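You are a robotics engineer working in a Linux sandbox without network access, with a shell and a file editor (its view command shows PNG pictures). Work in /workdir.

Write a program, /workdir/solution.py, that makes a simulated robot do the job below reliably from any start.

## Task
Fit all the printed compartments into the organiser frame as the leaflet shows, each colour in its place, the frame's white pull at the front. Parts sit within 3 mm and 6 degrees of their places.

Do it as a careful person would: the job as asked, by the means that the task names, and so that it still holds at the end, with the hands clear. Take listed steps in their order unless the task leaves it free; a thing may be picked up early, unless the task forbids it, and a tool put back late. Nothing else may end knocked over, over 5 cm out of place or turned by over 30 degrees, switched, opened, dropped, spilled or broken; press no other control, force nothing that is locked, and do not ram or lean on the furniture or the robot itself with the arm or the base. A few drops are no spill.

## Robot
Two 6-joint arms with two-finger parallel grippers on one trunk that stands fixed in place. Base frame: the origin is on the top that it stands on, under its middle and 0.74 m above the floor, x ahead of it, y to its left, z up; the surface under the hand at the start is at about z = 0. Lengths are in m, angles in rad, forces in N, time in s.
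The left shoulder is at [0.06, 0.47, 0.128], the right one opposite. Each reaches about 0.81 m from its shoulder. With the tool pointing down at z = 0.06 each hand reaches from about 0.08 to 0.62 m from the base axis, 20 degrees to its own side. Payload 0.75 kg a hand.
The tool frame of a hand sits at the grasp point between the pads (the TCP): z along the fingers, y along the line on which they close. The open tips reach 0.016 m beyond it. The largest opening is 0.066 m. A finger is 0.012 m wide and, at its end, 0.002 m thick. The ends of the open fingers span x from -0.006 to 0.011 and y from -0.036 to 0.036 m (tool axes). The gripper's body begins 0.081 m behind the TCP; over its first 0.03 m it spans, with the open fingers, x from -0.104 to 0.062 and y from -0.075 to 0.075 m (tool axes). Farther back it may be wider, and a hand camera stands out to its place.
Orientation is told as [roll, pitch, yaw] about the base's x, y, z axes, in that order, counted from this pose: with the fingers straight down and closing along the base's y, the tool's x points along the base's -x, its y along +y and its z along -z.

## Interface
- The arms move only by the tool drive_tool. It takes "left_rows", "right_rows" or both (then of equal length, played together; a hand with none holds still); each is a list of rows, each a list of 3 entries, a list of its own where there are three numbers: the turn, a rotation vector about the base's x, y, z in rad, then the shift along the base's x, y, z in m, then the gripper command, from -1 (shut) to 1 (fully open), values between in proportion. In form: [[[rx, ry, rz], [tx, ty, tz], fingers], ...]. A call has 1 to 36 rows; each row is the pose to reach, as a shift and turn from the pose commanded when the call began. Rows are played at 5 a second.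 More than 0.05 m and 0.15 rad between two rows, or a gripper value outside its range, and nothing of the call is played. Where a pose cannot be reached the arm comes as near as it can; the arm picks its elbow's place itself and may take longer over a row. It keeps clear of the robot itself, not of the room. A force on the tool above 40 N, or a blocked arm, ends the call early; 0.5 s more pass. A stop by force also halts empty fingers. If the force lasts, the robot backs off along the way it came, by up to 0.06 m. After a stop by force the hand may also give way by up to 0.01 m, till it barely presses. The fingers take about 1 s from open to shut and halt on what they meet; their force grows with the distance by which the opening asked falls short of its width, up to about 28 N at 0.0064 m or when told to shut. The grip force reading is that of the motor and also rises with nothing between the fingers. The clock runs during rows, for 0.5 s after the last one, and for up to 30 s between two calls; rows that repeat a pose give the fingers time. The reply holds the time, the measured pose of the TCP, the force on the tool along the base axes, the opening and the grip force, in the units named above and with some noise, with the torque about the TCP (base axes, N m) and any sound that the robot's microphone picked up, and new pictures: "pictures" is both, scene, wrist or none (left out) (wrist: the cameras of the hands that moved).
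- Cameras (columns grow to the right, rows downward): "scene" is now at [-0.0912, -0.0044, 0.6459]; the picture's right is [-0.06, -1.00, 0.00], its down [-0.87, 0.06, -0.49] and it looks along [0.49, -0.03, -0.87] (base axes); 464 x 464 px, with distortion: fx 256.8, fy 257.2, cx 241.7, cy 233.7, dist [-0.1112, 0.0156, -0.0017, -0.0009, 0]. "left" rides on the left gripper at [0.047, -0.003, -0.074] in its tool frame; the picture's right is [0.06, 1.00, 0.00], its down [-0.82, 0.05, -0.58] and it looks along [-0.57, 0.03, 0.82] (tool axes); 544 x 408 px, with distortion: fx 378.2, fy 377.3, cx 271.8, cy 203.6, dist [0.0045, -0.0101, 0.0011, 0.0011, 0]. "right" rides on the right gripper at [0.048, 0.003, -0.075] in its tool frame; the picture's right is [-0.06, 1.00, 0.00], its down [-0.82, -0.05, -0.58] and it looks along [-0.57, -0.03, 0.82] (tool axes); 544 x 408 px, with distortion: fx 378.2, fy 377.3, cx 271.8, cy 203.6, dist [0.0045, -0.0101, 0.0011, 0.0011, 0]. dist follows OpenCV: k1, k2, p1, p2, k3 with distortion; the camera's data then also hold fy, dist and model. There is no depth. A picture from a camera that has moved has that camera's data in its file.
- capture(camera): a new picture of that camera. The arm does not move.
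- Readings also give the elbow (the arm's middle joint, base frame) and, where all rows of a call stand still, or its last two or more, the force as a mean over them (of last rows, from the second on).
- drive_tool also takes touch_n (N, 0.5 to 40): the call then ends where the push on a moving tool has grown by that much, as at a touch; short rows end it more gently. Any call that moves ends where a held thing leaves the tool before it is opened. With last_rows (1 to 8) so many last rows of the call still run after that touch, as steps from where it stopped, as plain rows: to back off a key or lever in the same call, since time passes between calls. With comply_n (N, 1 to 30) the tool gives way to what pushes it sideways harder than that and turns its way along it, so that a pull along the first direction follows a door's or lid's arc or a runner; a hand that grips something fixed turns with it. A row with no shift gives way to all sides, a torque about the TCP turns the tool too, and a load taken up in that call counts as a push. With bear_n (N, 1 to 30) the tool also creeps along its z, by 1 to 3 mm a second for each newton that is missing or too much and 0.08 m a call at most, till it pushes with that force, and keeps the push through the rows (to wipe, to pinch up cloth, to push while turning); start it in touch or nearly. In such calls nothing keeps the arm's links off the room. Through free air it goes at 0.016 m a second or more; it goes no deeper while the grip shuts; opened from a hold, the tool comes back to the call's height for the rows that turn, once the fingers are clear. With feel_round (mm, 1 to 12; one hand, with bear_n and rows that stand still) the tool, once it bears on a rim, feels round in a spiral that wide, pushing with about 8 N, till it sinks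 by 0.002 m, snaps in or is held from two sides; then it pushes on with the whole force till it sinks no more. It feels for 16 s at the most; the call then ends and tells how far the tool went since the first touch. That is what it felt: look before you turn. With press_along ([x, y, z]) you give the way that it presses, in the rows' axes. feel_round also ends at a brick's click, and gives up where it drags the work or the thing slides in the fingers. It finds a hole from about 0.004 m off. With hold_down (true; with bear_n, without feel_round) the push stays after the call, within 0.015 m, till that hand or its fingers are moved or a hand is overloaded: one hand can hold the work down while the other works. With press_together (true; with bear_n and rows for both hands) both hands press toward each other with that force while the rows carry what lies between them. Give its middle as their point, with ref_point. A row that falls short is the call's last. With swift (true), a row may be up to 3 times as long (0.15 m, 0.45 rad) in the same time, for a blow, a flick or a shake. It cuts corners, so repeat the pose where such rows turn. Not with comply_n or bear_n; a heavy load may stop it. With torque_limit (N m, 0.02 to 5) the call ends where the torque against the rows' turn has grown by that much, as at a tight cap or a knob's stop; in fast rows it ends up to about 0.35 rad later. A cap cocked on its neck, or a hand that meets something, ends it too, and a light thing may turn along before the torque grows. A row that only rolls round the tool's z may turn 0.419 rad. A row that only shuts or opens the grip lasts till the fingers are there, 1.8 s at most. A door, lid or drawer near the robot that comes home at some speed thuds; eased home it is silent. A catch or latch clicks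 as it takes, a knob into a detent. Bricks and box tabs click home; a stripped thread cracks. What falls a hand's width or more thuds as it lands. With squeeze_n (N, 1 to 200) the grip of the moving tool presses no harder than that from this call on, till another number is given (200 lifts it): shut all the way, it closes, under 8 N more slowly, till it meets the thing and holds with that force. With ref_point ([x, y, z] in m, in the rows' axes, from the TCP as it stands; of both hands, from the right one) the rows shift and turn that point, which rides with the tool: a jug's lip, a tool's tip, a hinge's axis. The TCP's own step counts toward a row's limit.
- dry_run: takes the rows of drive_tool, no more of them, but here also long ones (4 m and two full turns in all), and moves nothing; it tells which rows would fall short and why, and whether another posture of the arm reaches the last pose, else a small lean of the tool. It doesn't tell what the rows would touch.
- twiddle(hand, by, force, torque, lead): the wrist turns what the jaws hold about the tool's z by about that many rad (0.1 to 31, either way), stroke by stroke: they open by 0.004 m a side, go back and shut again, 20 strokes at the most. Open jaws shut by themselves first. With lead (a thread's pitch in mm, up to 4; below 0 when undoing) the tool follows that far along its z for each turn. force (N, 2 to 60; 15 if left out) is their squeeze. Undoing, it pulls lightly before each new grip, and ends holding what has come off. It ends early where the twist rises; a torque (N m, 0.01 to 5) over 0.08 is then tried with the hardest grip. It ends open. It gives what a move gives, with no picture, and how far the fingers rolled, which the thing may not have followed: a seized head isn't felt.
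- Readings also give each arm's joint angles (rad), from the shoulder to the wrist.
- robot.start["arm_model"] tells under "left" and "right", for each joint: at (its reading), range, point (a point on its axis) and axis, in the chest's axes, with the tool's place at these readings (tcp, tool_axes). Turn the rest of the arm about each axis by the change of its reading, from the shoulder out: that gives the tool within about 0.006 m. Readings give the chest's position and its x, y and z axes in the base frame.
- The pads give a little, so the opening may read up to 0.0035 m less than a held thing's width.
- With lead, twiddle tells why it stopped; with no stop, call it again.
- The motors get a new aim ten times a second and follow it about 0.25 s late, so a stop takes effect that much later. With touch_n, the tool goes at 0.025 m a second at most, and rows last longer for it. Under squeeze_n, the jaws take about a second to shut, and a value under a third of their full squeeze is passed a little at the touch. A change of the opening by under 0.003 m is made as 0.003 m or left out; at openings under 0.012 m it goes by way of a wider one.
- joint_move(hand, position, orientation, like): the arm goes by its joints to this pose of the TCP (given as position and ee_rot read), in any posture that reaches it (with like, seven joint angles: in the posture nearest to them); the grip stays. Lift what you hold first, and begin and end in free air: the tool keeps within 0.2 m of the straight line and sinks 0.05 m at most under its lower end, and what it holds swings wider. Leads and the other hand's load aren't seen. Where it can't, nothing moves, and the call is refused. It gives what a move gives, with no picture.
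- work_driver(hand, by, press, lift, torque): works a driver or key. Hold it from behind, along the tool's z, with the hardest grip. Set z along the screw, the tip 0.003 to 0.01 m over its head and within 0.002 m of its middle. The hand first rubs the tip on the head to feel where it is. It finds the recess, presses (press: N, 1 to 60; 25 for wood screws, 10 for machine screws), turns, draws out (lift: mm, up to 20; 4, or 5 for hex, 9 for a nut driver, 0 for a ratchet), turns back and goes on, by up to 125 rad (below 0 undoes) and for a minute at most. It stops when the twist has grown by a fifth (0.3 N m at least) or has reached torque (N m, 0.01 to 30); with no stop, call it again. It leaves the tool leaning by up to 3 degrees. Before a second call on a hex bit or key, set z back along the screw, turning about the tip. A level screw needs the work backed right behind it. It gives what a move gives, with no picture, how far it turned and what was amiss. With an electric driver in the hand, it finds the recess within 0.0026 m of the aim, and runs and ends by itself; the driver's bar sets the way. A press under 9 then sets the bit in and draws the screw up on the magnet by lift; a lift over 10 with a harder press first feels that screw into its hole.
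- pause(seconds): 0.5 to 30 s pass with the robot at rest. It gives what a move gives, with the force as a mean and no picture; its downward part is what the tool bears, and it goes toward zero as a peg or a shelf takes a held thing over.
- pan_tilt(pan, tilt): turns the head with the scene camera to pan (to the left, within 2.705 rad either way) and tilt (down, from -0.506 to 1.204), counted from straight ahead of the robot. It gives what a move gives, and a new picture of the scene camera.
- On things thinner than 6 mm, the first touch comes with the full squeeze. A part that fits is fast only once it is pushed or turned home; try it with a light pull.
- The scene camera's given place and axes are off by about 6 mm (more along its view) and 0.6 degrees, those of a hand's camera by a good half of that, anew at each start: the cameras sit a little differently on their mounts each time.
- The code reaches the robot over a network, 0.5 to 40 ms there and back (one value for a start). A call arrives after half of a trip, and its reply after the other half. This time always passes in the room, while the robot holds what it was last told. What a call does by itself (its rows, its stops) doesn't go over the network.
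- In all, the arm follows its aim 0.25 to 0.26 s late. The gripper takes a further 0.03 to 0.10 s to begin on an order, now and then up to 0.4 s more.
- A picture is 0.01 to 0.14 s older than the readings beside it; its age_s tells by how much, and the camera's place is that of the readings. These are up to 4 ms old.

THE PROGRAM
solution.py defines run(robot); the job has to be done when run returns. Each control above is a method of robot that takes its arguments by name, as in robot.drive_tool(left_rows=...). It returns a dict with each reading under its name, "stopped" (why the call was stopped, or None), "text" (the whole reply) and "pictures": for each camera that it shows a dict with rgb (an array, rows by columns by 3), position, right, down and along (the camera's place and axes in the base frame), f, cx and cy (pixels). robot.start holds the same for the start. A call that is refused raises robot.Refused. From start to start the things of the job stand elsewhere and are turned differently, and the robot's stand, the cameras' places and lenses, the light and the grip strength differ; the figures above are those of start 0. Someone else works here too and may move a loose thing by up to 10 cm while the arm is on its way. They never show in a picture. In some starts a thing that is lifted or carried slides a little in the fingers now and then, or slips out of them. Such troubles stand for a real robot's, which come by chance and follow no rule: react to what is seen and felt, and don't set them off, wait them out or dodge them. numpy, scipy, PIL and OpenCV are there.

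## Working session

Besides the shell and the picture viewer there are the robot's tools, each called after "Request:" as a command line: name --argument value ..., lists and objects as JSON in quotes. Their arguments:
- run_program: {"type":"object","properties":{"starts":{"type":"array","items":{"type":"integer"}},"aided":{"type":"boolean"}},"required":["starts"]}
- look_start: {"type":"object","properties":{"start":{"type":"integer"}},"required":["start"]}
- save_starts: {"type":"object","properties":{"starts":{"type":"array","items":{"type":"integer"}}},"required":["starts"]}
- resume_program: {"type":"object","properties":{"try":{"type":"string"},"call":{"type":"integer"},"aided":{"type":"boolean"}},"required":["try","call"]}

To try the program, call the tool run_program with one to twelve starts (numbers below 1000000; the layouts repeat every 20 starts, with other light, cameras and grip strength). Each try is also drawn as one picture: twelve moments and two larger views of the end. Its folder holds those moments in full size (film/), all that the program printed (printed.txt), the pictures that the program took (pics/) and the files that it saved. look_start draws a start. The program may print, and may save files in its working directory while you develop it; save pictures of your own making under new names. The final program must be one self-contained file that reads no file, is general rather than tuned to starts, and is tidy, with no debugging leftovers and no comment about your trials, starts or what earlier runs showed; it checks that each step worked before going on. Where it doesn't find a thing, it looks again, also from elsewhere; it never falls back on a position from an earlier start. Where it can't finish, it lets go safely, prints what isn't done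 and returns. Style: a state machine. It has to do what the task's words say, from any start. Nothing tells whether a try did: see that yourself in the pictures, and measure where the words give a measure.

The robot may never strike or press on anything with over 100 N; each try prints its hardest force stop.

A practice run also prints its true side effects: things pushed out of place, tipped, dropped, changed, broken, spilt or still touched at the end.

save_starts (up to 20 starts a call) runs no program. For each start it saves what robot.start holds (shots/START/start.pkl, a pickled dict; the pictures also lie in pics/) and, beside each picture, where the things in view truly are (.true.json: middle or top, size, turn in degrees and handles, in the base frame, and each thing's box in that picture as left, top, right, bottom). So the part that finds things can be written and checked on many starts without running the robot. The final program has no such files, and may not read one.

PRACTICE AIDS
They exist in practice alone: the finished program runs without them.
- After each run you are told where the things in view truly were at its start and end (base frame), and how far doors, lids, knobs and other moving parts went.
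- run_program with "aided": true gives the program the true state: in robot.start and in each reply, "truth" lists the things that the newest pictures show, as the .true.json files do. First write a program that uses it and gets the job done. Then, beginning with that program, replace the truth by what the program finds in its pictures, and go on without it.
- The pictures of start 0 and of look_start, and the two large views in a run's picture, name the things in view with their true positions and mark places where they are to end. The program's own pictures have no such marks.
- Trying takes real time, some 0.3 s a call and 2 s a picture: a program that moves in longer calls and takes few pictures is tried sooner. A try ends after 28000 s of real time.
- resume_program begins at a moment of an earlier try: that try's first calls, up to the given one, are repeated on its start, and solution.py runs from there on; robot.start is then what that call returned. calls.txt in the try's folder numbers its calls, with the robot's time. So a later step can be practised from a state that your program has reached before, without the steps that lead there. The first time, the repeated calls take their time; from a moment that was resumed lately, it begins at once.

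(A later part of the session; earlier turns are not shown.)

```bash
cd /workdir && ls && wc -l src/*.py && cat src/a_geometry.py && cat src/b_vision.py
```

```text
dev
pics
runs
shots
solution.py
src
start0
  295 src/a_geometry.py
  265 src/b_vision.py
  228 src/c_arm.py
  293 src/d_plan.py
  195 src/e_scene.py
  501 src/f_job.py
 1777 total
"""Fits the printed compartments into the organiser frame, as the leaflet shows.

The head camera finds the things roughly. The hand cameras then fit edge models to them, so every
grip and every insertion is steered by the pose of the thing relative to the fingers.
"""
import cv2
import numpy as np
from scipy.spatial.transform import Rotation

MM = 0.001
DEG = np.pi / 180
inv = np.linalg.inv
norm = np.linalg.norm

# The leaflet's plan from above, the pull at its lower edge, and the order of its steps.
PLAN = ("OOTTT",
        "OYRBB",
        "WGRVA",
        "WZPAA")
STEPS = (("T", "teal"), ("O", "orange"), ("B", "blue"), ("R", "red"), ("Y", "yellow"),
         ("V", "purple"), ("G", "green"), ("W", "white"), ("P", "pink"), ("Z", "yellow"),
         ("A", "grey"))

PITCH = 45 * MM
PART_HALF = 22 * MM
PART_HEIGHT = 38 * MM
FRAME_HALF = np.array([118, 95.5]) * MM
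FRAME_FLOOR = 8 * MM
FRAME_HEIGHT = 28 * MM
BOARD_HEIGHT = 9 * MM
LEAFLET_HALF = 210 * MM
POLE_FOOT = 55 * MM
FULL_OPENING = 66 * MM
PAD = np.array([2.4, 0, 16]) * MM  # between the fingertips, in the tool frame
DOWN = np.diag([-1.0, 1, -1, 1])  # the tool pointing straight down


# ---------------------------------------------------------------------------------- geometry

def shift(x=0.0, y=0.0, z=0.0):
    pose = np.eye(4)
    pose[:3, 3] = x, y, z
    return pose


def turn(axis, angle):
    """Rotation about the x, y or z axis (0, 1, 2)."""
    i, j = (axis + 1) % 3, (axis + 2) % 3
    pose = np.eye(4)
    pose[i, i] = pose[j, j] = np.cos(angle)
    pose[j, i], pose[i, j] = np.sin(angle), -np.sin(angle)
    return pose


def planar(x, y, yaw, z=0.0):
    return shift(x, y, z) @ turn(2, yaw)


def flat(pose):
    """The x, y and yaw of a pose."""
    return np.array([pose[0, 3], pose[1, 3], np.arctan2(pose[1, 0], pose[0, 0])])


def from_twist(twist):
    """The pose of a rotation vector and a shift."""
    pose = shift(*twist[3:])
    pose[:3, :3] = Rotation.from_rotvec(twist[:3]).as_matrix()
    return pose


def to_twist(pose):
    return np.r_[Rotation.from_matrix(pose[:3, :3]).as_rotvec(), pose[:3, 3]]


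def apply(pose, points):
    return points @ pose[:3, :3].T + pose[:3, 3]


def wrap(angle):
    return (angle + np.pi) % (2 * np.pi) - np.pi


def tilt(pose):
    return np.arccos(np.clip(pose[2, 2], -1, 1))


def grid(*axes):
    return np.stack(np.meshgrid(*axes, indexing="ij"), -1).reshape(-1, len(axes))


CUBE = grid((-1.0, 1.0), (-1.0, 1.0), (-1.0, 1.0))


class Boxes:
    """A set of boxes, each given by its pose and its half sizes."""

    def __init__(self, items=()):
        self.items = list(items)
        self.inverse = np.array([inv(pose) for pose, _ in self.items]).reshape(-1, 4, 4)
        self.half = np.array([half for _, half in self.items]).reshape(-1, 1, 3)

    def __add__(self, other):
        return Boxes(self.items + other.items)

    def at(self, pose):
        return Boxes((pose @ own, half) for own, half in self.items)

    def corners(self):
        return [apply(pose, CUBE * half) for pose, half in self.items]

    def local(self, points):
        return points @ self.inverse[:, :3, :3].transpose(0, 2, 1) + self.inverse[:, None, :3, 3]

    def distance(self, points):
        """From each point to the nearest box; negative inside of one."""
        out = np.abs(self.local(points)) - self.half
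        each = norm(np.maximum(out, 0), axis=2) + np.minimum(out.max(2), 0)
        return each.min(0, initial=1.0)

    def hide(self, points, eye):
        """Which of the points cannot be seen from the eye."""
        start = self.local(points)
        way = self.local(eye[None]) - start + 1e-12
        half = self.half - 0.15 * MM
        a, b = (-half - start) / way, (half - start) / way
        enter, leave = np.minimum(a, b).max(2), np.maximum(a, b).min(2)
        return (np.maximum(enter, 0) < np.minimum(leave, 1)).any(0)


def box(low, high):
    """A box between two corners, given in millimetres."""
    low, high = np.array(low) * MM, np.array(high) * MM
    return Boxes([(shift(*(low + high) / 2), (high - low) / 2)])


# ------------------------------------------------------------------------------------ models

# Colours as lines in the plane (log red/blue, log green/magenta), counted from neutral.
HUES = {
    "wood": ((0.33, 0.05), (0.75, 0.07)),
    "neutral": ((-0.05, 0.0), (0.06, 0.01)),
    "orange": ((0.95, -0.06), (1.2, -0.03), (1.8, 0.08), (2.9, 0.4)),
    "yellow": ((1.0, 0.35), (3.0, 1.15)),
    "red": ((0.82, -0.34), (1.25, -0.75), (1.9, -1.25)),
    "pink": ((0.45, -0.42), (0.85, -0.9)),
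    "purple": ((-0.3, -0.35), (-0.8, -0.7)),
    "blue": ((-0.55, -0.06), (-1.1, 0.0), (-1.7, 0.13)),
    "teal": ((-0.45, 0.3), (-1.9, 1.0)),
    "green": ((0.15, 0.5), (-0.25, 1.2)),
}
HUE = {name: index for index, name in enumerate(HUES)}
ANY_HUE = -1
ANY_VIEW = (-1e3, 1e3)


def edge(start, end, side, hue, step=0, view=ANY_VIEW, spacing=3.0):
    """Samples of a straight edge (mm). Its surface lies towards `side` and has the given hue.

    `step` tells if that surface is brighter (1) or darker (-1) than what lies beyond the edge.
    The edge shows only while the slope of the line of sight towards `side` is within `view`.
    """
    start, end = np.array(start, float), np.array(end, float)
    count = round(norm(end - start) / spacing)
    points = start + (np.arange(count)[:, None] + 0.5) / count * (end - start)
    rest = np.r_[(end - start) / norm(end - start), side, hue, step, view]
    return np.c_[points * MM, np.tile(rest, (count, 1))]


def edges_at(pose, edges):
    rotation = pose[:3, :3].T
    return np.c_[apply(pose, edges[:, :3]), edges[:, 3:6] @ rotation, edges[:, 6:9] @ rotation,
                 edges[:, 9:]]


INWARD, OUTWARD = (-1, 0, 0), (1, 0, 0)


class Part:
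    """A compartment. Its frame lies under its middle, with the axes of the organiser frame."""

    def __init__(self, letter, colour):
        self.colour = colour
        self.hue = HUE.get(colour, HUE["neutral"])
        cells = PITCH * np.array([(column - 2, 1.5 - row) for row, line in enumerate(PLAN)
                                  for column, mark in enumerate(line) if mark == letter])
        self.slot = shift(*cells.mean(0), FRAME_FLOOR)
        self.cells = cells - cells.mean(0)
        self.symmetries = [quarter for quarter in (turn(2, k * np.pi / 2) for k in range(4))
                           if all(self.covers(quarter[:2, :2] @ cell, MM) for cell in self.cells)]
        self.body, self.core, self.walls, edges = Boxes(), Boxes(), Boxes(), []
        for cell in self.cells:
            self.body += box((-22, -22, 0), (22, 22, 38)).at(shift(*cell))
            self.core += box((-21.5, -21.5, 4), (21.5, 21.5, 38)).at(shift(*cell))
            self.walls += box((-21, -21, 4), (21, 21, 6.7)).at(shift(*cell))
            for k in range(4):
                face = planar(*cell, k * np.pi / 2)
                shared = self.covers(cell + PITCH * face[:2, 0])
                wall, lines = self.divider() if shared else self.outer_wall()
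                self.walls += wall.at(face)
                edges += [edges_at(face, line) for line in lines]
        self.edges = np.vstack(edges)
        self.corners = np.vstack(self.body.corners())
        self.pose = None
        self.seated = False
        self.attempts = 0

    def covers(self, point, within=PITCH / 2):
        return np.abs(self.cells - point).max(1).min() <= within + 1e-6

    def outer_wall(self):
        return box((20, -22, 4), (22, 22, 38)), [
            edge((20, -17, 38), (20, 17, 38), OUTWARD, self.hue, 1),
            edge((22, -17, 38), (22, 17, 38), INWARD, self.hue, view=(0.02, 9)),
            edge((22, -17, 4), (22, 17, 4), INWARD, self.hue, view=(-1, -0.1))]

    def divider(self):
        return box((21, -22, 4), (24, 22, 30)), [
            edge((21, -16, 30), (21, 16, 30), OUTWARD, self.hue, 1)]


class Frame:
    """The organiser frame. Its frame lies under the middle of the grid, the pull towards -y."""

    def __init__(self):
        grey, edges = HUE["neutral"], []
        self.body = box((-118, -95.5, 0), (118, 95.5, 27))
        self.pull = box((-35, -107.5, 8), (35, -95.5, 22))
        self.halo = box((-123, -100, 0), (123, 100, 28)) + box((-42, -114, 8), (42, -95, 22))
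        self.walls = self.pull + box((-118, -95.5, 0), (118, 95.5, 8))
        for k in range(4):
            side = turn(2, k * np.pi / 2)
            a, b = np.roll(FRAME_HALF, k) / MM
            self.walls += box((a - 5, -b, 0), (a, b, 25.5)).at(side)
            self.walls += box((a - 3, -b, 0), (a - 2, b, 28)).at(side)
            lines = [edge((a - 2.3, 6 - b, 28), (a - 2.3, b - 6, 28), INWARD, grey, -1, (1.2, 9)),
                     edge((a - 4.8, 8 - b, 11.5), (a - 4.8, b - 8, 11.5), INWARD, grey, 1, (0.15, 9))]
            for u, v in ((4 - b, -40), (40, b - 4)) if k == 3 else ((4 - b, b - 4),):
                lines += [edge((a, u, 3), (a, v, 3), INWARD, grey, -1, (-9, -0.1)),
                          edge((a, u, 25.5), (a, v, 25.5), INWARD, grey, -1, (0.05, 0.8))]
            edges += [edges_at(side, line) for line in lines]
            for cell in PITCH * grid(np.arange(5) - 2, np.arange(4) - 1.5):
                edges += [edges_at(shift(*cell) @ side, line) for line in (
                    edge((18.76, -16, 8), (18.76, 16, 8), OUTWARD, grey, 0, (-9, 0.6), 4),
                    edge((21.8, -16, 11.5), (21.8, 16, 11.5), OUTWARD, grey, 1, spacing=4))]
        self.edges = np.vstack(edges)
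        self.pose = None


def finger_section(back, opening):
    """The x and y limits (mm) of a finger, so many millimetres behind its tip."""
    inner = opening / MM / 2
    outer = inner + 1.75 + min(0.444 * back, 14.3 + 0.15 * back)
    return (-2.5 - 0.36 * back, 7.3 + 0.2 * back), (inner + 0.1 * back - 0.1, outer)


def finger_points(opening, backs=(0, 3, 6, 9, 12, 16, 20, 25, 32, 43, 70)):
    """Points on the finger on the tool's +y side."""
    points = []
    for back in backs:
        xs, ys = finger_section(back, opening)
        points.append(grid(np.linspace(*xs, 3), ys, [16 - back]))
    return np.vstack(points) * MM


def finger_edges(opening):
    """The outlines of both fingers, as their own camera sees them."""
    def corner(back, i, j, side):
        xs, ys = finger_section(back, opening)
        return np.array([xs[i], side * ys[j], 16 - back])

    return np.vstack([line for s in (1, -1) for line in (
        edge(corner(4, 1, 1, s), corner(36, 1, 1, s), (-1, -s, 0), ANY_HUE, -1, spacing=1.5),
        edge(corner(6, 0, 0, s), corner(54, 0, 0, s), (1, s, 0), ANY_HUE, -1, spacing=2),
        edge(corner(0, 1, 0, s) - (1, 0, 0), corner(0, 0, 0, s) + (1, 0, 0), (0, s, -1), ANY_HUE,
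             -1, spacing=0.6))])


HAND_BODY = MM * np.vstack([
    grid(np.linspace(-104, 62, 8), np.linspace(-75, 75, 7), [-81]),
    grid((-104, 0, 70), (-75, 0, 75), (-111, -150))])


def hand_points(opening):
    finger = finger_points(opening)
    return np.vstack([finger, finger * (1, -1, 1), HAND_BODY])


LEAFLET = box((0, -210, 0), (30, 210, 300)).at(turn(1, 27 * DEG))  # from its lower edge
TABLE = box((-200, -1000, -50), (1000, 1000, 0))
POLE = box((-30, -30, 0), (30, 30, 700))
ARM_FEET = box((-50, 370, 0), (160, 570, 30)) + box((-50, -570, 0), (160, -370, 30))
BOARD = box((-150, -130, 0), (150, 130, 9))
BOARD_EDGES = np.vstack([
    edges_at(turn(2, k * np.pi / 2), edge((a, -b, 9), (a, b, 9), INWARD, HUE["wood"], 1))
    for k, (a, b) in enumerate(2 * [(150, 130), (130, 150)])])


# ------------------------------------------------------------------------------------ vision

CHROMA_LOW, CHROMA_STEP, CHROMA_BINS = -3.5, 0.02, 350


def hue_distances():
    """For each hue, its distance from every bin of the chroma plane."""
    tables = []
    for line in HUES.values():
        image = np.ones((CHROMA_BINS, CHROMA_BINS), np.uint8)
        bins = np.round((np.array(line) - CHROMA_LOW) / CHROMA_STEP).astype(np.int32)
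        cv2.polylines(image, [bins], False, 0)
        tables.append(cv2.distanceTransform(image, cv2.DIST_L2, 5) * CHROMA_STEP)
    return np.array(tables)


HUE_DISTANCE = hue_distances()


class Fit:
    """The outcome of fitting edges: a motion of the model and how well the picture backs it."""

    def __init__(self, motion, support=0.0, count=0, spread=np.full(6, np.inf)):
        self.motion, self.support, self.count, self.spread = motion, support, count, spread

    def good(self, support=0.45):
        return self.support >= support and self.count >= 20

    def complete(self):
        """Whether the picture fixes all six degrees of freedom by itself."""
        return self.good(0.55) and (self.spread < np.repeat((0.3 * DEG, 0.6 * MM), 3)).all()


class Picture:
    """A picture with its camera's pose. `hidden` are convex point sets that block the view."""

    def __init__(self, shot, pose, hidden=(), neutral=None):
        self.shot, self.pose = shot, pose
        rgb = shot["rgb"].astype(np.float32)
        self.tone = cv2.GaussianBlur(np.sqrt(rgb), (0, 0), 0.7)
        self.clear = np.ones(rgb.shape[:2], np.uint8)
        for points in hidden:
            self.mask(points)
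        log = np.log(cv2.GaussianBlur(rgb, (0, 0), 0.8) + 6)
        self.chroma = np.dstack([log[..., 0] - log[..., 2],
                                 log[..., 1] - (log[..., 0] + log[..., 2]) / 2])
        self.light = log.mean(2)
        self.neutral = self.find_neutral() if neutral is None else neutral
        bins = np.round((self.chroma - self.neutral - CHROMA_LOW) / CHROMA_STEP).astype(int)
        self.bins = tuple(np.clip(bins, 0, CHROMA_BINS - 1).transpose(2, 0, 1)[::-1])
        self.hues = HUE_DISTANCE.argmin(0).astype(np.uint8)[self.bins]
        wood = self.light[(self.hues == HUE["wood"]) & (self.clear > 0)]
        self.light -= np.percentile(wood if wood.size > 500 else self.light, 70)

    def project(self, points):
        """The pixels of points; far outside of the picture for those that it cannot show."""
        x, y, z = apply(inv(self.pose), points).T
        x, y = x / np.maximum(z, MM), y / np.maximum(z, MM)
        k1, k2, p1, p2, _ = self.shot["dist"]
        r = np.minimum(x * x + y * y, 2.5)
        gain = 1 + k1 * r + k2 * r * r
        return np.c_[
            self.shot["f"] * (x * gain + 2 * p1 * x * y + p2 * (r + 2 * x * x)) + self.shot["cx"],
            self.shot["fy"] * (y * gain + 2 * p2 * x * y + p1 * (r + 2 * y * y)) + self.shot["cy"]]

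    @staticmethod
    def sample(image, pixels, method=cv2.INTER_LINEAR):
        return cv2.remap(image, pixels.astype(np.float32), None, method)

    def silhouette(self, points, margin=0):
        """The pixels that a convex body covers."""
        image = np.zeros_like(self.clear)
        depth = (points - self.pose[:3, 3]) @ self.pose[:3, 2] - 20 * MM
        ahead, behind = np.flatnonzero(depth > 0), np.flatnonzero(depth <= 0)
        if not len(ahead):
            return image
        a, b = grid(ahead, behind).T
        cuts = points[a] + (points[b] - points[a]) * (depth[a] / (depth[a] - depth[b]))[:, None]
        pixels = self.project(np.vstack([points[ahead], cuts]))
        outline = cv2.convexHull(np.clip(pixels, -3e4, 3e4).round().astype(np.int32))
        return cv2.polylines(cv2.fillConvexPoly(image, outline, 1), [outline], True, 1, 2 * margin + 1)

    def mask(self, points, margin=2):
        self.clear &= 1 - self.silhouette(points, margin)

    def keep(self, points):
        self.clear &= self.silhouette(points)

    def find_neutral(self):
        """The camera's colour cast, from the dark grey frame in the middle of the table."""
        pixels = self.project(grid(np.linspace(0.15, 0.5, 100), np.linspace(-0.2, 0.2, 100), [0]))
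        clear, light, chroma = (self.sample(image, pixels[None], cv2.INTER_NEAREST)[0]
                                for image in (self.clear, self.light, self.chroma))
        pale = (clear > 0) & (np.abs(chroma) < (0.5, 0.2)).all(1)
        dark = pale & (light < np.percentile(self.light, 90) - 0.6)
        return np.median(chroma[dark], 0) if dark.sum() > 50 else np.zeros(2)

    def likeness(self, colour):
        """From -1 to 1 for each pixel: how much it looks like that colour."""
        hue = HUE.get(colour, HUE["neutral"])
        lead = np.delete(HUE_DISTANCE, hue, 0).min(0) - HUE_DISTANCE[hue]
        score = np.clip(lead[self.bins] / 0.15, -1, 1)
        if colour == "white":
            score = np.minimum(score, np.clip((self.light + 0.95) / 0.25, 0, 1))
        elif colour == "grey":
            score = np.minimum(score, np.clip((-0.3 - self.light) / 0.3, 0, 1))
        return score.astype(np.float32)

    def top_view(self, score, middle, radius, step):
        """A square map of the score on the level plane through `middle`, indexed [y, x]."""
        axis = np.arange(-round(radius / step), round(radius / step) + 1) * step
        points = grid(axis, axis, [0])[:, (1, 0, 2)] + middle
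        pixels = self.project(points).reshape(len(axis), len(axis), 2)
        return self.sample(score * self.clear, pixels), axis

    def peaks(self, score, middle, radius, size, count):
        """Where the score is highest over patches of about that size."""
        step = 4 * MM
        view, axis = self.top_view(score, middle, radius, step)
        view = cv2.GaussianBlur(np.maximum(view, 0), (0, 0), size / step / 3)
        found = []
        while len(found) < count and view.max() > 0.12:
            place = cv2.minMaxLoc(view)[3]
            found.append(middle[:2] + axis[list(place)])
            cv2.circle(view, place, round(size / step), 0, -1)
        return found

    def search(self, score, body, guess, reach, sweep):
        """Slides and turns a body's silhouette over the score. Returns its pose and the match.

        The match is 1 where the score is full inside of the silhouette and least around it.
        """
        corners = body.corners()
        size = norm(np.vstack(corners)[:, :2], axis=1).max()
        eye, pose = self.pose[:3, 3], guess
        for step, turn_step in ((size / 16, 8 * DEG), (size / 32, 3 * DEG), (size / 50, DEG)):
            middle = apply(pose, np.vstack(corners)).mean(0)
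            ring = max(2, round(6 * MM / step))
            half = round((size + 40 * MM) / step) + ring
            slide = round(reach / step)
            view, _ = self.top_view(score, middle, (half + slide) * step, step)
            results = []
            for angle in turn_step * np.arange(-(sweep // turn_step), sweep // turn_step + 1):
                turned = shift(*pose[:3, 3]) @ turn(2, angle) @ shift(*-pose[:3, 3]) @ pose
                inside = np.zeros((2 * half + 1,) * 2, np.float32)
                for points in corners:
                    rays = apply(turned, points) - eye
                    cast = eye[:2] + rays[:, :2] * (middle[2] - eye[2]) / rays[:, 2:]
                    pixels = np.round(((cast - middle[:2]) / step + half) * 16).astype(np.int32)
                    cv2.fillConvexPoly(inside, cv2.convexHull(pixels), 1, shift=4)
                around = 0.3 * (cv2.dilate(inside, np.ones((2 * ring + 1,) * 2, np.uint8)) - inside)
                response = cv2.matchTemplate(view, inside - around, cv2.TM_CCORR) - around.sum()
                _, total, _, place = cv2.minMaxLoc(response)
                results.append((total, shift(*(np.array(place) - slide) * step) @ turned,
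                                total / max(inside.sum(), 1)))
            _, pose, match = max(results, key=lambda result: result[0])
            reach, sweep = max(4 * step, reach / 3), 1.6 * turn_step
        return pose, match

    def mean(self, score, points):
        """The mean score at those of the points that are in clear view, and their number."""
        if not len(points):
            return 0.0, 0
        pixels = self.project(points)[None]
        seen = self.sample(self.clear, pixels, cv2.INTER_NEAREST) > 0
        return self.sample(score, pixels)[seen].sum() / max(seen.sum(), 1), seen.sum()

    def visible(self, edges, solids):
        eye = self.pose[:3, 3]
        sight = eye - edges[:, :3]
        upward = np.cross(edges[:, 3:6], edges[:, 6:9])
        slope = (sight * edges[:, 6:9]).sum(1) / np.abs((sight * upward).sum(1))
        pixels = self.project(edges[:, :3])
        keep = ((slope > edges[:, 11]) & (slope < edges[:, 12]) & (pixels > 4).all(1)
                & (pixels < np.array(self.clear.shape[::-1]) - 5).all(1))
        columns, rows = pixels[keep].astype(int).T
        edges = edges[keep][self.clear[rows, columns] > 0]
        return edges[~solids.hide(edges[:, :3], eye)]

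    def crossings(self, edges, pixels, normals, width):
        """Along each edge's normal: for every offset, the nearest fitting step and its weight."""
        offsets = np.arange(-2 * width, 2 * width + 1) / 2
        line = np.arange(-2 * width - 20, 2 * width + 21) / 2
        spots = pixels[:, None] + line[:, None] * normals[:, None]
        along = normals[:, None, ::-1] * (1, -1)
        tone = sum(self.sample(self.tone, spots + k * along, cv2.INTER_CUBIC)
                   for k in (-2, 0, 2)) / 3
        change = tone[:, 22:-18] - tone[:, 18:-22]
        strength = np.where(edges[:, 10:11] == 0, norm(change, axis=2),
                            change.sum(2) * edges[:, 10:11] / np.sqrt(3))
        matches = self.sample(self.hues, spots, cv2.INTER_NEAREST) == edges[:, 9:10]
        within, beyond = (np.any([matches[:, 20 + k:20 + k + len(offsets)] for k in ks], 0)
                          for ks in ((3, 6, 10, 15, 20), (-4, -8)))
        hue_fits = (edges[:, 9:10] == ANY_HUE) | within | (beyond & (edges[:, 10:11] == 1))
        before, after = np.roll(strength, 1, 1), np.roll(strength, -1, 1)
        peak = (strength > before) & (strength >= after) & (strength > 0.25) & hue_fits
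        peak[:, [0, -1]] = False
        exact = offsets + (after - before) / 4 / np.maximum(2 * strength - before - after, 1e-6)
        index = np.arange(len(offsets))
        left = np.maximum.accumulate(np.where(peak, index, -1000), 1)
        right = np.minimum.accumulate(np.where(peak, index, 1000)[:, ::-1], 1)[:, ::-1]
        nearest = np.clip(np.where(index - left < right - index, left, right), 0, index[-1])
        weight = peak * np.clip((strength - 0.15) / 0.45, 0, 1)
        return (np.take_along_axis(exact * peak, nearest, 1),
                np.take_along_axis(weight, nearest, 1))

    def fit(self, edges, solids, pivot, sigma, blockers=Boxes()):
        """Moves a model onto the picture's edges, from many starts around where it is expected.

        `sigma` is how far it may turn and shift, in the axes of `pivot`. The model's own `solids`
        move with it, the `blockers` do not.
        """
        random = np.random.default_rng(0)
        sigma = np.maximum(sigma, 1e-6)
        state = np.zeros(6)

        def motion(scaled):
            return pivot @ from_twist(scaled * sigma) @ inv(pivot)

        for starts, scatter, windows in ((400, 1.2, (6, 4, 3, 2, 1.4, 1)), (80, 0.3, (3, 2, 1.4, 1)),
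                                         (1, 0.0, (1.4, 1, 0.8, 0.8))):
            moved = motion(state)
            seen = self.visible(edges_at(moved, edges), solids.at(moved) + blockers)
            if len(seen) < 20:
                return Fit(np.eye(4))
            points = seen[:, :3]
            pixels = self.project(points)
            normals = (self.project(points + 1e-4 * seen[:, 3:6]) - pixels)[:, ::-1] * (1, -1)
            normals /= norm(normals, axis=1)[:, None]
            towards = self.project(points + 1e-4 * seen[:, 6:9]) - pixels
            normals *= np.sign((towards * normals).sum(1))[:, None]
            slopes = np.stack([
                ((self.project(apply(motion(state + nudge) @ inv(moved), points)) - pixels)
                 * normals).sum(1) / 1e-3 for nudge in 1e-3 * np.eye(6)], 1)
            width = int(np.clip(2.5 * scatter * norm(slopes, axis=1).max(), 4, 60))
            nearest, strength = self.crossings(seen, pixels, normals, width)
            squares = (slopes[:, :, None] * slopes[:, None]).reshape(-1, 36)
            steps = random.normal(0, scatter, (starts, 6)) * random.uniform(0.3, 1, (starts, 1))
            steps[0] = 0
            rows = np.arange(len(seen))
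            for window in windows:
                offsets = steps @ slopes.T
                columns = np.clip((2 * (offsets + width) + 0.5).astype(int), 0, 4 * width)
                misses = nearest[rows, columns] - offsets
                weights = strength[rows, columns] * np.exp(-0.5 * (misses / window) ** 2)
                stiffness = (weights @ squares).reshape(-1, 6, 6) / window ** 2
                pull = (weights * misses) @ slopes / window ** 2 - 2 * (state + steps)
                steps = steps + np.linalg.solve(stiffness + 2 * np.eye(6), pull[..., None])[..., 0]
            best = np.argmax(weights.sum(1) - ((state + steps) ** 2).sum(1))
            state = state + steps[best]
        spread = sigma * np.sqrt(np.diag(inv(stiffness[best] + 1e-6 * np.eye(6))))
        return Fit(motion(state), weights[best].mean(), weights[best].sum(), spread)


def sigmas(turns, shifts):
    """Six spreads from degrees and millimetres; single numbers hold for all three axes."""
    return np.r_[np.ones(3) * turns * DEG, np.ones(3) * shifts * MM]


def camera_pose(shot):
    pose = shift(*shot["position"])
    pose[:3, :3] = Rotation.from_matrix(np.c_[shot["right"], shot["down"], shot["along"]]).as_matrix()
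    return pose
```

```bash
cd /workdir && cat src/f_job.py
```

```text
# --------------------------------------------------------------------------------------- job

PARK = (0.27, 0.46, 0.2)
TRAVEL_HEIGHT = 0.10  # of an empty hand
HEAD_POSES = ((0.0, 1.0), (0.25, 0.9), (-0.25, 0.9), (0.0, 1.15))
HOVER_LEVEL = 44 * MM  # of the part above its seat
ENTRY_LEVEL = 25 * MM
SEAT_TOLERANCE = 2.5 * MM
MAX_ATTEMPTS = 7  # for each part
MAX_SLIDES = 8
MAX_SETBACKS = 40


def corner_miss(part, offset):
    """The farthest that a corner of the part is off its seat, sideways and upwards."""
    miss = apply(offset, part.corners) - part.corners
    return norm(miss[:, :2], axis=1).max(), miss[:, 2].max()


def sits_well(part, offset):
    return any(max(corner_miss(part, offset @ symmetry)) < SEAT_TOLERANCE
               for symmetry in part.symmetries)


class Job:
    """The state machine. Each state is a method that returns the next state."""

    def __init__(self, robot):
        self.robot = robot
        self.arms = [Arm(robot, name) for name in ("left", "right")]
        self.scene = Scene()
        self.arm = self.part = self.grasp = None
        self.held = None  # the pose of the held part in the tool frame
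        self.seen = None  # the pose of the part, as the hand last saw it
        self.setbacks = self.slides = self.inspections = 0

    def run(self):
        state = self.survey
        while state:
            try:
                state = state()
            except (Setback, self.robot.Refused) as setback:
                print(f"{state.__name__}: {setback}")
                self.setbacks += 1
                if self.setbacks < MAX_SETBACKS:
                    state = self.survey
                else:
                    state = self.withdraw if self.setbacks < MAX_SETBACKS + 3 else None
        undone = [part.colour for part in self.scene.loose()]
        print("Not fitted: " + ", ".join(undone) if undone else "All compartments are fitted.")

    # Moving about

    def lifted(self, arm, extra=0.0):
        """The way up, till neither the hand nor its load can touch anything."""
        start, way = arm.pose, []
        if self.holding(arm):
            height = CARRY_LEVEL - apply(start @ self.held, self.part.corners)[:, 2].min()
        else:
            back = drawn_back(start, 22 * MM)
            if start[2, 3] < TRAVEL_HEIGHT - 10 * MM and arm.reaches(back, reserve=False):
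                start, way = back, [back]
            height = TRAVEL_HEIGHT - start[2, 3]
        tops = [raised(start, h) for h in np.arange(height + extra, 5 * MM, -10 * MM)]
        return way + [top for top in tops if arm.reaches(top, reserve=False)][:1]

    def park(self, arm, extra=0.0):
        place = shift(*np.multiply(PARK, (1, arm.side, 1)))
        if norm(arm.pose[:3, 3] - place[:3, 3]) > 0.04:
            arm.move(*self.lifted(arm, extra), place @ DOWN)

    def travel(self, arm, *poses, look=False):
        for other in self.arms:
            if other is not arm:
                self.park(other)
        return arm.move(*self.lifted(arm), *poses, look=look)

    def holding(self, arm):
        if arm is not self.arm or self.held is None:
            return False
        if abs(arm.width - self.grasp.span) > min(6 * MM, 0.7 * self.grasp.span):
            self.held = None
        return self.held is not None

    def check_grip(self):
        if not self.holding(self.arm):
            raise Setback(f"the {self.part.colour} part is not between the fingers")

    def let_go(self, arm):
        """Opens the fingers just enough to free whatever they have."""
        arm.set_fingers(min(max(arm.width + RELEASE_GAP, 16 * MM), FULL_OPENING))
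        if arm is self.arm:
            self.held = None

    def clear_hands(self):
        """Parks both arms. Only a part that is well held goes along."""
        for arm in sorted(self.arms, key=lambda arm: arm is not self.arm):
            if arm.opening == 0 and not self.holding(arm):
                self.let_go(arm)
            self.park(arm, extra=50 * MM)

    # Seeing

    def frame_pose(self, arm):
        return arm.offset @ self.scene.frame.pose if arm.frame is None else arm.frame

    def slot_pose(self):
        return self.frame_pose(self.arm) @ self.part.slot @ self.grasp.symmetry

    def sight_frame(self, arm, picture, pose=None, blockers=Boxes()):
        """Finds the frame in a hand's picture, near where it is expected, and learns from it."""
        pose = self.frame_pose(arm) if pose is None else pose
        pivot = shift(*arm.pose[:3, 3])
        for sigma in (sigmas(0.8, 2.5), sigmas(1.5, 6)):
            fit = picture.fit(*self.scene.frame_model(pose), pivot, sigma, blockers)
            seen = fit.motion @ pose
            if fit.good() and self.scene.frame_agrees(picture, seen, blockers):
                if fit.complete():
                    seen = arm.learn(picture, self.scene.frame, seen, 0.0)
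                arm.frame = seen
                return
        raise Setback("the frame is not where it was")

    def overlook_frame(self, arm):
        """Looks at the whole frame with an empty hand. Returns the picture."""
        scene, pose = self.scene, self.frame_pose(arm)
        heading = np.arctan2(*(pose[:2, 3] - arm.shoulder[:2])[::-1])
        heading += (0, 45, -45)[self.setbacks % 3] * DEG
        arm.opening = FULL_OPENING
        picture = self.travel(arm, viewpoint(arm, pose[:3, 3], 0.27, heading, scene.surroundings()),
                              look=True)
        pose, _ = picture.search(scene.frame_likeness(picture), scene.frame.body + scene.contents(),
                                 pose, 60 * MM, 8 * DEG)
        for _ in range(2):
            pose = picture.fit(*scene.frame_model(pose), pose, sigmas(3, (7, 7, 10))).motion @ pose
        self.sight_frame(arm, picture, pose)
        arm.offset = shift(*(arm.frame - scene.frame.pose)[:2, 3])
        arm.neutral = picture.neutral
        return picture

    def fit_part(self, picture, pose, *spreads, pivot=None):
        """Fits the part's edges near a pose, with one spread after the other till it is good."""
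        part = self.part
        pivot = pose @ shift(z=PART_HEIGHT) if pivot is None else pivot
        blockers = self.scene.frame_model(self.frame_pose(self.arm))[1]
        for sigma in spreads:
            fit = picture.fit(edges_at(pose, part.edges), part.walls.at(pose), pivot, sigma, blockers)
            if fit.good(0.6):
                break
        return fit.motion @ pose, fit

    def outline_agrees(self, picture, pose):
        """Whether the part's colour lies where the pose has it, and not a cell farther on."""
        score = self.scene.part_likeness(picture, self.part, self.frame_pose(self.arm))
        best, match = picture.search(score, self.part.core, pose, 55 * MM, 0)
        return match < 0.25 or norm((best - pose)[:2, 3]) < 15 * MM

    def sight_part(self, picture, pose, *spreads):
        """Finds the loose part near a pose in the hand's picture. Tells whether it did."""
        pose, fit = self.fit_part(picture, pose, *spreads)
        if not fit.good(0.6) or not self.outline_agrees(picture, pose):
            return False
        if fit.complete() and tilt(pose) < 6 * DEG and self.frame_gap(pose) > 0:
            pose = self.arm.learn(picture, self.part, pose, self.part.pose[2, 3])
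        self.seen = pose
        return True

    def locate(self, picture, rough):
        """Finds the loose part around a rough pose, standing or else in whatever way it fell."""
        part = self.part
        score = self.scene.part_likeness(picture, part, self.arm.frame)
        pose, match = picture.search(score, part.core, rough, 70 * MM, np.pi / len(part.symmetries))
        if match < 0.25:
            if self.frame_gap(rough) > 0:
                raise Setback(f"the {part.colour} part is not where it was")
            pose = rough
        if self.sight_part(picture, pose, sigmas((1.5, 1.5, 3), (2.5, 2.5, 4)), sigmas(4, 7)):
            return True
        guesses = [picture.search(score, part.core, guess, 35 * MM, np.pi / 4)
                   for guess in fallen_poses(part, pose[:3, 3])]
        guesses.sort(key=lambda guess: -guess[1])
        fits = [self.fit_part(picture, guess, sigmas(6, 5)) for guess, _ in guesses[:32]]
        fits.sort(key=lambda pair: -pair[1].support)
        fits = [self.fit_part(picture, guess, sigmas(4, 5)) for guess, _ in fits[:8]]
        pose, fit = max(fits, key=lambda pair: pair[1].support * pair[1].count ** 0.25)
        return self.sight_part(picture, pose, sigmas(2, 3))

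    def frame_gap(self, pose):
        """How far the part at that pose is from the frame's outline; negative within it."""
        outline = apply(pose, self.part.corners) * (1, 1, 0) + (0, 0, FRAME_HEIGHT / 2)
        return self.scene.frame.body.at(self.frame_pose(self.arm)).distance(outline).min()

    def seat_offset(self, picture, pose):
        """Finds the frame beside the part at that pose. Returns the part's pose in its slot."""
        arm = self.arm
        in_hand = inv(arm.pose) @ pose
        self.sight_frame(arm, picture, blockers=self.part.walls.at(pose))
        return inv(arm.frame @ self.part.slot) @ arm.pose @ in_hand

    def sight_held(self, picture):
        """Finds the held part in the hand's picture."""
        self.check_grip()
        tool = self.arm.pose
        pose, fit = self.fit_part(picture, tool @ self.held, sigmas((1, 2, 1), (2, 1, 2)),
                                  sigmas((3, 10, 3), (7, 2, 7)), pivot=tool @ shift(*PAD))
        if not fit.good(0.55):
            raise Setback(f"the {self.part.colour} part has shifted in the fingers")
        self.held = inv(tool) @ pose

    def sight_slot(self, picture):
        """Finds the held part and the frame. Returns the part's offset from its seat."""
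        self.sight_held(picture)
        return inv(self.grasp.symmetry) @ self.seat_offset(picture, self.arm.pose @ self.held)

    def neighbours(self, picture):
        """All that is around the part, placed by the hand's picture where that shows it."""
        arm, scene = self.arm, self.scene
        nudge = (self.seen - arm.offset @ self.part.pose)[:2, 3]
        offset = shift(*nudge * (norm(nudge) < 35 * MM)) @ arm.offset
        boxes = TABLE + scene.tray().at(arm.frame) + (scene.fixtures() + scene.board_boxes()).at(offset)
        for other in scene.others(self.part):
            pose = offset @ other.pose
            if norm((pose - self.seen)[:2, 3]) < 0.15 and other.colour != self.part.colour:
                score = scene.part_likeness(picture, other, arm.frame)
                seen, match = picture.search(score, other.core, pose, 25 * MM, 10 * DEG)
                pose = seen if match > 0.55 else pose
            boxes += other.body.at(pose)
        return boxes

    # Planning

    def over_slot(self, height, aside=(0, 0)):
        """The tool's pose that has the held part so high above its seat."""
        return self.slot_pose() @ shift(*aside, height) @ inv(self.held)

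    def plan(self, arm, pose, obstacles):
        """The arm's best way to take the part from that pose to its slot, or None."""
        frame = self.frame_pose(arm)
        around_slot = self.scene.tray().at(frame) + self.scene.fixtures().at(arm.offset)
        return plan_grasp(arm, self.part, pose, frame, obstacles, around_slot)

    def plan_by_survey(self, pose):
        """The best way to take the part to its slot from a pose in the head camera's view."""
        scene = self.scene
        obstacles = scene.surroundings(self.part) + scene.tray().at(scene.frame.pose)
        grasps = [self.plan(arm, arm.offset @ pose, obstacles.at(arm.offset)) for arm in self.arms]
        return min(filter(None, grasps), key=lambda grasp: grasp.cost, default=None)

    def in_frame(self, part):
        if part.pose is None:
            return False
        return (np.abs(inv(self.scene.frame.pose) @ part.pose)[:2, 3] < FRAME_HALF + 10 * MM).all()

    def frame_astray(self, tolerance):
        """Whether the frame is turned, or that far from the best place that it can slide to."""
        home = plan_slide(self.scene.frame, self.scene.surroundings())[-1]
        x, y, yaw = flat(inv(home) @ self.scene.frame.pose)
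        return np.hypot(x, y) > tolerance or abs(yaw) > 10 * DEG

    def plan_rest(self):
        """A free place for the held part, best one that it can go on from, and the tool's pose."""
        arm, part, scene = self.arm, self.part, self.scene
        obstacles = scene.obstacles(part) + (scene.frame.halo + scene.contents()).at(scene.frame.pose)
        solids = TABLE + (obstacles + scene.board_boxes()).at(arm.offset)
        near = arm.shoulder[:2] + (0.25, -0.12 * arm.side)
        choices = []
        for x, y, yaw in free_places(part, obstacles, scene.board_boxes(), near):
            place = planar(x, y, yaw, scene.level_at((x, y)))
            tool = plan_set_down(arm, part, self.held, arm.offset @ place, solids)
            if tool is not None:
                if self.plan_by_survey(place):
                    return place, tool
                choices.append((place, tool))
            if len(choices) == 20:
                break
        if not choices:
            raise Setback(f"there is no room to set the {part.colour} part down")
        return choices[0]

    # States

    def survey(self):
        """Parks both arms and finds everything with the head camera."""
        scene = self.scene
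        self.clear_hands()
        for arm in self.arms:
            arm.frame = None
            if not arm.calibrated and not self.holding(arm):
                arm.set_fingers(FULL_OPENING)
                arm.calibrate()
        hidden = [points for arm in self.arms for points in arm.outlines()]
        wanted = [scene.frame] + scene.loose()
        if self.holding(self.arm):
            hidden.append(apply(self.arm.pose @ self.held, self.part.corners))
            wanted.remove(self.part)
        for pan, nod in HEAD_POSES:
            shot = self.robot.pan_tilt(pan=pan, tilt=nod)["pictures"]["scene"]
            wanted = scene.update(Picture(shot, camera_pose(shot), hidden, scene.neutral), wanted)
            if not wanted:
                break
        if scene.frame in wanted:
            raise Setback("the frame is not in sight")
        return self.set_down if self.holding(self.arm) else self.choose

    def choose(self):
        """Picks the next part in the leaflet's order, and the arm for it."""
        scene = self.scene
        waiting = [part for part in scene.loose() if part.attempts < MAX_ATTEMPTS]
        if not waiting:
            return self.inspect
        self.part = part = next(filter(self.in_frame, waiting), waiting[0])
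        if part.pose is None:
            part.attempts += 1
            raise Setback(f"the {part.colour} part is not in sight")
        self.grasp = self.plan_by_survey(part.pose)
        if self.slides < MAX_SLIDES and not self.in_frame(part):
            if self.frame_astray(60 * MM if self.grasp and scene.seated() else 22 * MM):
                return self.slide_frame
        part.attempts += 1
        self.arm = self.grasp.arm if self.grasp else self.arms[int(part.pose[1, 3] < 0)]
        if self.arm.frame is None:
            self.overlook_frame(self.arm)
        return self.approach

    def slide_frame(self):
        """Pinches the frame's wall and slides it within reach of both arms, pull to the front."""
        scene = self.scene
        self.slides += 1
        way = plan_slide(scene.frame, scene.surroundings())
        arm, grip, count = plan_pinch(self.arms, way, scene.contents() + scene.frame.pull,
                                      scene.surroundings())
        if arm is None:
            return self.choose
        self.arm = arm
        self.overlook_frame(arm)
        arm.opening = PINCH_OPENING
        self.sight_frame(arm, self.travel(arm, raised(arm.frame @ grip, 70 * MM), look=True))
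        self.sight_frame(arm, arm.move(raised(arm.frame @ grip, 35 * MM), look=True))
        pinch = arm.frame @ grip
        arm.move(pinch, stride=10 * MM, free=False)
        if (arm.pose - pinch)[2, 3] > 7 * MM:
            raise Setback("the fingers did not get down over the frame's wall")
        arm.set_fingers(0.0)
        if not 2 * MM < arm.width < 9 * MM:
            raise Setback("the fingers missed the frame's wall")
        bias = planar(*flat(pinch @ inv(grip))) @ inv(way[0])
        arm.move(*(bias @ place @ grip for place in way[1:count]), free=False)
        arm.set_fingers(PINCH_OPENING)
        return self.survey

    def approach(self):
        """Looks at the part from above, from other sides if need be, and settles the grasp."""
        arm, part = self.arm, self.part
        rough = arm.offset @ part.pose
        heading = flat(rough @ self.grasp.grip @ DOWN)[2] if self.grasp else 0.0
        arm.opening = FULL_OPENING
        for swing in np.array([0, 2, 1, -1]) * np.pi / 2 + (part.attempts - 1) * 0.7:
            view = viewpoint(arm, (rough @ shift(z=PART_HEIGHT))[:3, 3], 0.2, heading + swing,
                             self.scene.surroundings())
            picture = self.travel(arm, view, look=True)
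            if self.locate(picture, rough):
                break
        else:
            raise Setback(f"the {part.colour} part is not where it was")
        if norm((self.seen - arm.frame @ part.slot)[:3, 3]) < 15 * MM:
            in_hand = inv(arm.pose) @ self.seen
            if sits_well(part, self.seat_offset(picture, self.seen)):
                part.seated = True
                return self.choose
            self.seen = arm.pose @ in_hand
        obstacles = self.neighbours(picture)
        in_turn = part is next(p for p in self.scene.loose() if p is part or p.attempts < MAX_ATTEMPTS)
        self.grasp = (in_turn and self.plan(arm, self.seen, obstacles)
                      or plan_rescue(arm, part, self.seen, obstacles))
        if not self.grasp:
            raise Setback(f"the {arm.name} hand finds no grip on the {part.colour} part")
        return self.grip

    def grip(self):
        """Goes down around the part and shuts the fingers."""
        arm, part, grip = self.arm, self.part, self.grasp.grip
        arm.opening = self.grasp.opening
        above = drawn_back(self.seen @ grip, GRIP_DEPTH + 17 * MM)
        picture = arm.move(raised(above, 25 * MM), above, look=True)
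        if not self.sight_part(picture, self.seen, sigmas(1.5, 3), sigmas(3, 6)):
            raise Setback(f"the {part.colour} part is not where it was")
        goal = self.seen @ grip
        if norm((inv(goal) @ arm.pose)[:2, 3]) > 2.5 * MM:
            arm.move(drawn_back(goal, GRIP_DEPTH + 7 * MM), stride=10 * MM)
        arm.move(goal, stride=10 * MM, free=False)
        if (inv(goal) @ arm.pose)[2, 3] < -6 * MM:
            raise Setback(f"the fingers did not get down around the {part.colour} part")
        arm.set_fingers(0.0)
        miss = to_twist(inv(goal) @ arm.pose) * (0, 1, 0, 1, 0, 1)
        self.held = inv(grip @ from_twist(miss))
        self.check_grip()
        return self.set_down if self.grasp.symmetry is None else self.carry

    def carry(self):
        """Takes the part over its place."""
        self.part.pose = self.scene.frame.pose @ self.part.slot
        self.sight_slot(self.travel(self.arm, self.over_slot(CARRY_LEVEL - FRAME_FLOOR), look=True))
        return self.insert

    def insert(self):
        """Lines the part up just above its neighbours' rims and brings it in between them."""
        arm, part = self.arm, self.part
        slot, neighbours = part.slot @ self.grasp.symmetry, self.scene.contents()
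        best, drift = entry_aim(part, slot, neighbours), np.zeros(2)

        def entered(*way, aim):
            goal = self.over_slot(ENTRY_LEVEL, aim)
            arm.move(*way, goal, stride=2 * MM if way else 6 * MM, free=False)
            return (arm.pose - goal)[2, 3] < 4.5 * MM

        for attempt in range(6):
            aim = best + 0.3 * MM * attempt * turn(2, 2.4 * attempt)[:2, 0]
            for _ in range(3):
                offset = self.sight_slot(arm.ease(self.over_slot(HOVER_LEVEL, aim - drift)))
                landing = shift(*(drift + best - aim)) @ offset
                if (corner_miss(part, landing)[0] < 3.5 * MM
                        and entry_gap(part, slot @ landing, neighbours) > 0.2 * MM):
                    break
            if entered(aim=aim - drift):
                return self.lower
            caught = self.sight_slot(arm.picture())[:2, 3]
            beyond = best + 4 * MM * (best - caught) / norm(best - caught)
            if entered(self.over_slot(29 * MM, aim - drift), self.over_slot(28 * MM, beyond), aim=best):
                return self.lower
            drift += 0.6 * (caught - aim)
            arm.move(self.over_slot(HOVER_LEVEL, best), stride=10 * MM, free=False)
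        raise Setback(f"the {part.colour} part catches on a rim")

    def lower(self):
        """Lowers the part onto its seat, or as far as the fingers can go."""
        arm, part = self.arm, self.part
        stop = release_height(self.slot_pose(), inv(self.held), self.scene.tray().at(arm.frame))
        drift = np.zeros(2)
        for _ in range(4 if stop < np.inf else 0):
            goal = self.over_slot(stop or -3 * MM, -drift)
            offset = self.sight_slot(arm.move(goal, stride=6 * MM, free=False, look=True))
            if corner_miss(part, offset)[0] < 2.5 * MM and offset[2, 3] < stop + 5 * MM:
                return self.release
            drift += 0.7 * offset[:2, 3]
            arm.move(self.over_slot(stop + 7 * MM, -drift), stride=6 * MM, free=False)
        raise Setback(f"the {part.colour} part does not go into its place")

    def release(self):
        """Lets go, rises and checks that the part has sunk into its seat."""
        arm, part = self.arm, self.part
        self.let_go(arm)
        picture = arm.move(*self.lifted(arm) or [arm.pose], stride=15 * MM, look=True)
        pose, fit = self.fit_part(picture, self.slot_pose(), sigmas(1.5, 3))
        part.seated = (fit.good(0.55) and self.outline_agrees(picture, pose)
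                       and sits_well(part, self.seat_offset(picture, pose)))
        return self.choose

    def set_down(self):
        """Stands the held part on a free spot, from where it can be taken anew."""
        arm, part = self.arm, self.part
        lift = self.lifted(arm)
        if lift:
            self.sight_held(arm.move(*lift, stride=15 * MM, look=True))
        part.pose, tool = self.plan_rest()
        self.travel(arm, raised(tool, CARRY_LEVEL - FRAME_FLOOR))
        arm.move(raised(tool, 20 * MM))
        arm.move(raised(tool, -4 * MM), stride=8 * MM, free=False)
        self.let_go(arm)
        return self.survey

    def inspect(self):
        """Looks over the filled frame, and sends the parts that it doubts to a closer look."""
        seated = self.scene.seated()
        if not seated or self.inspections:
            return self.withdraw
        self.inspections += 1
        arm = self.arm
        picture = self.overlook_frame(arm)
        for part in seated:
            self.part, part.seated = part, False
            slot = arm.frame @ part.slot
            pose, fit = self.fit_part(picture, slot, sigmas(1, 1.5))
            hidden = fit.count == 0
            part.seated = hidden or fit.support > 0.45 and sits_well(part, inv(slot) @ pose)
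            part.pose = self.scene.frame.pose @ part.slot
        return self.choose

    def withdraw(self):
        """Lets go of all and takes the hands clear."""
        if self.holding(self.arm):
            arm = self.arm
            lowest = apply(arm.pose @ self.held, self.part.corners)[:, 2].min()
            arm.move(raised(arm.pose, -lowest), stride=10 * MM, free=False)
            self.let_go(arm)
        self.clear_hands()


def run(robot):
    Job(robot).run()
```

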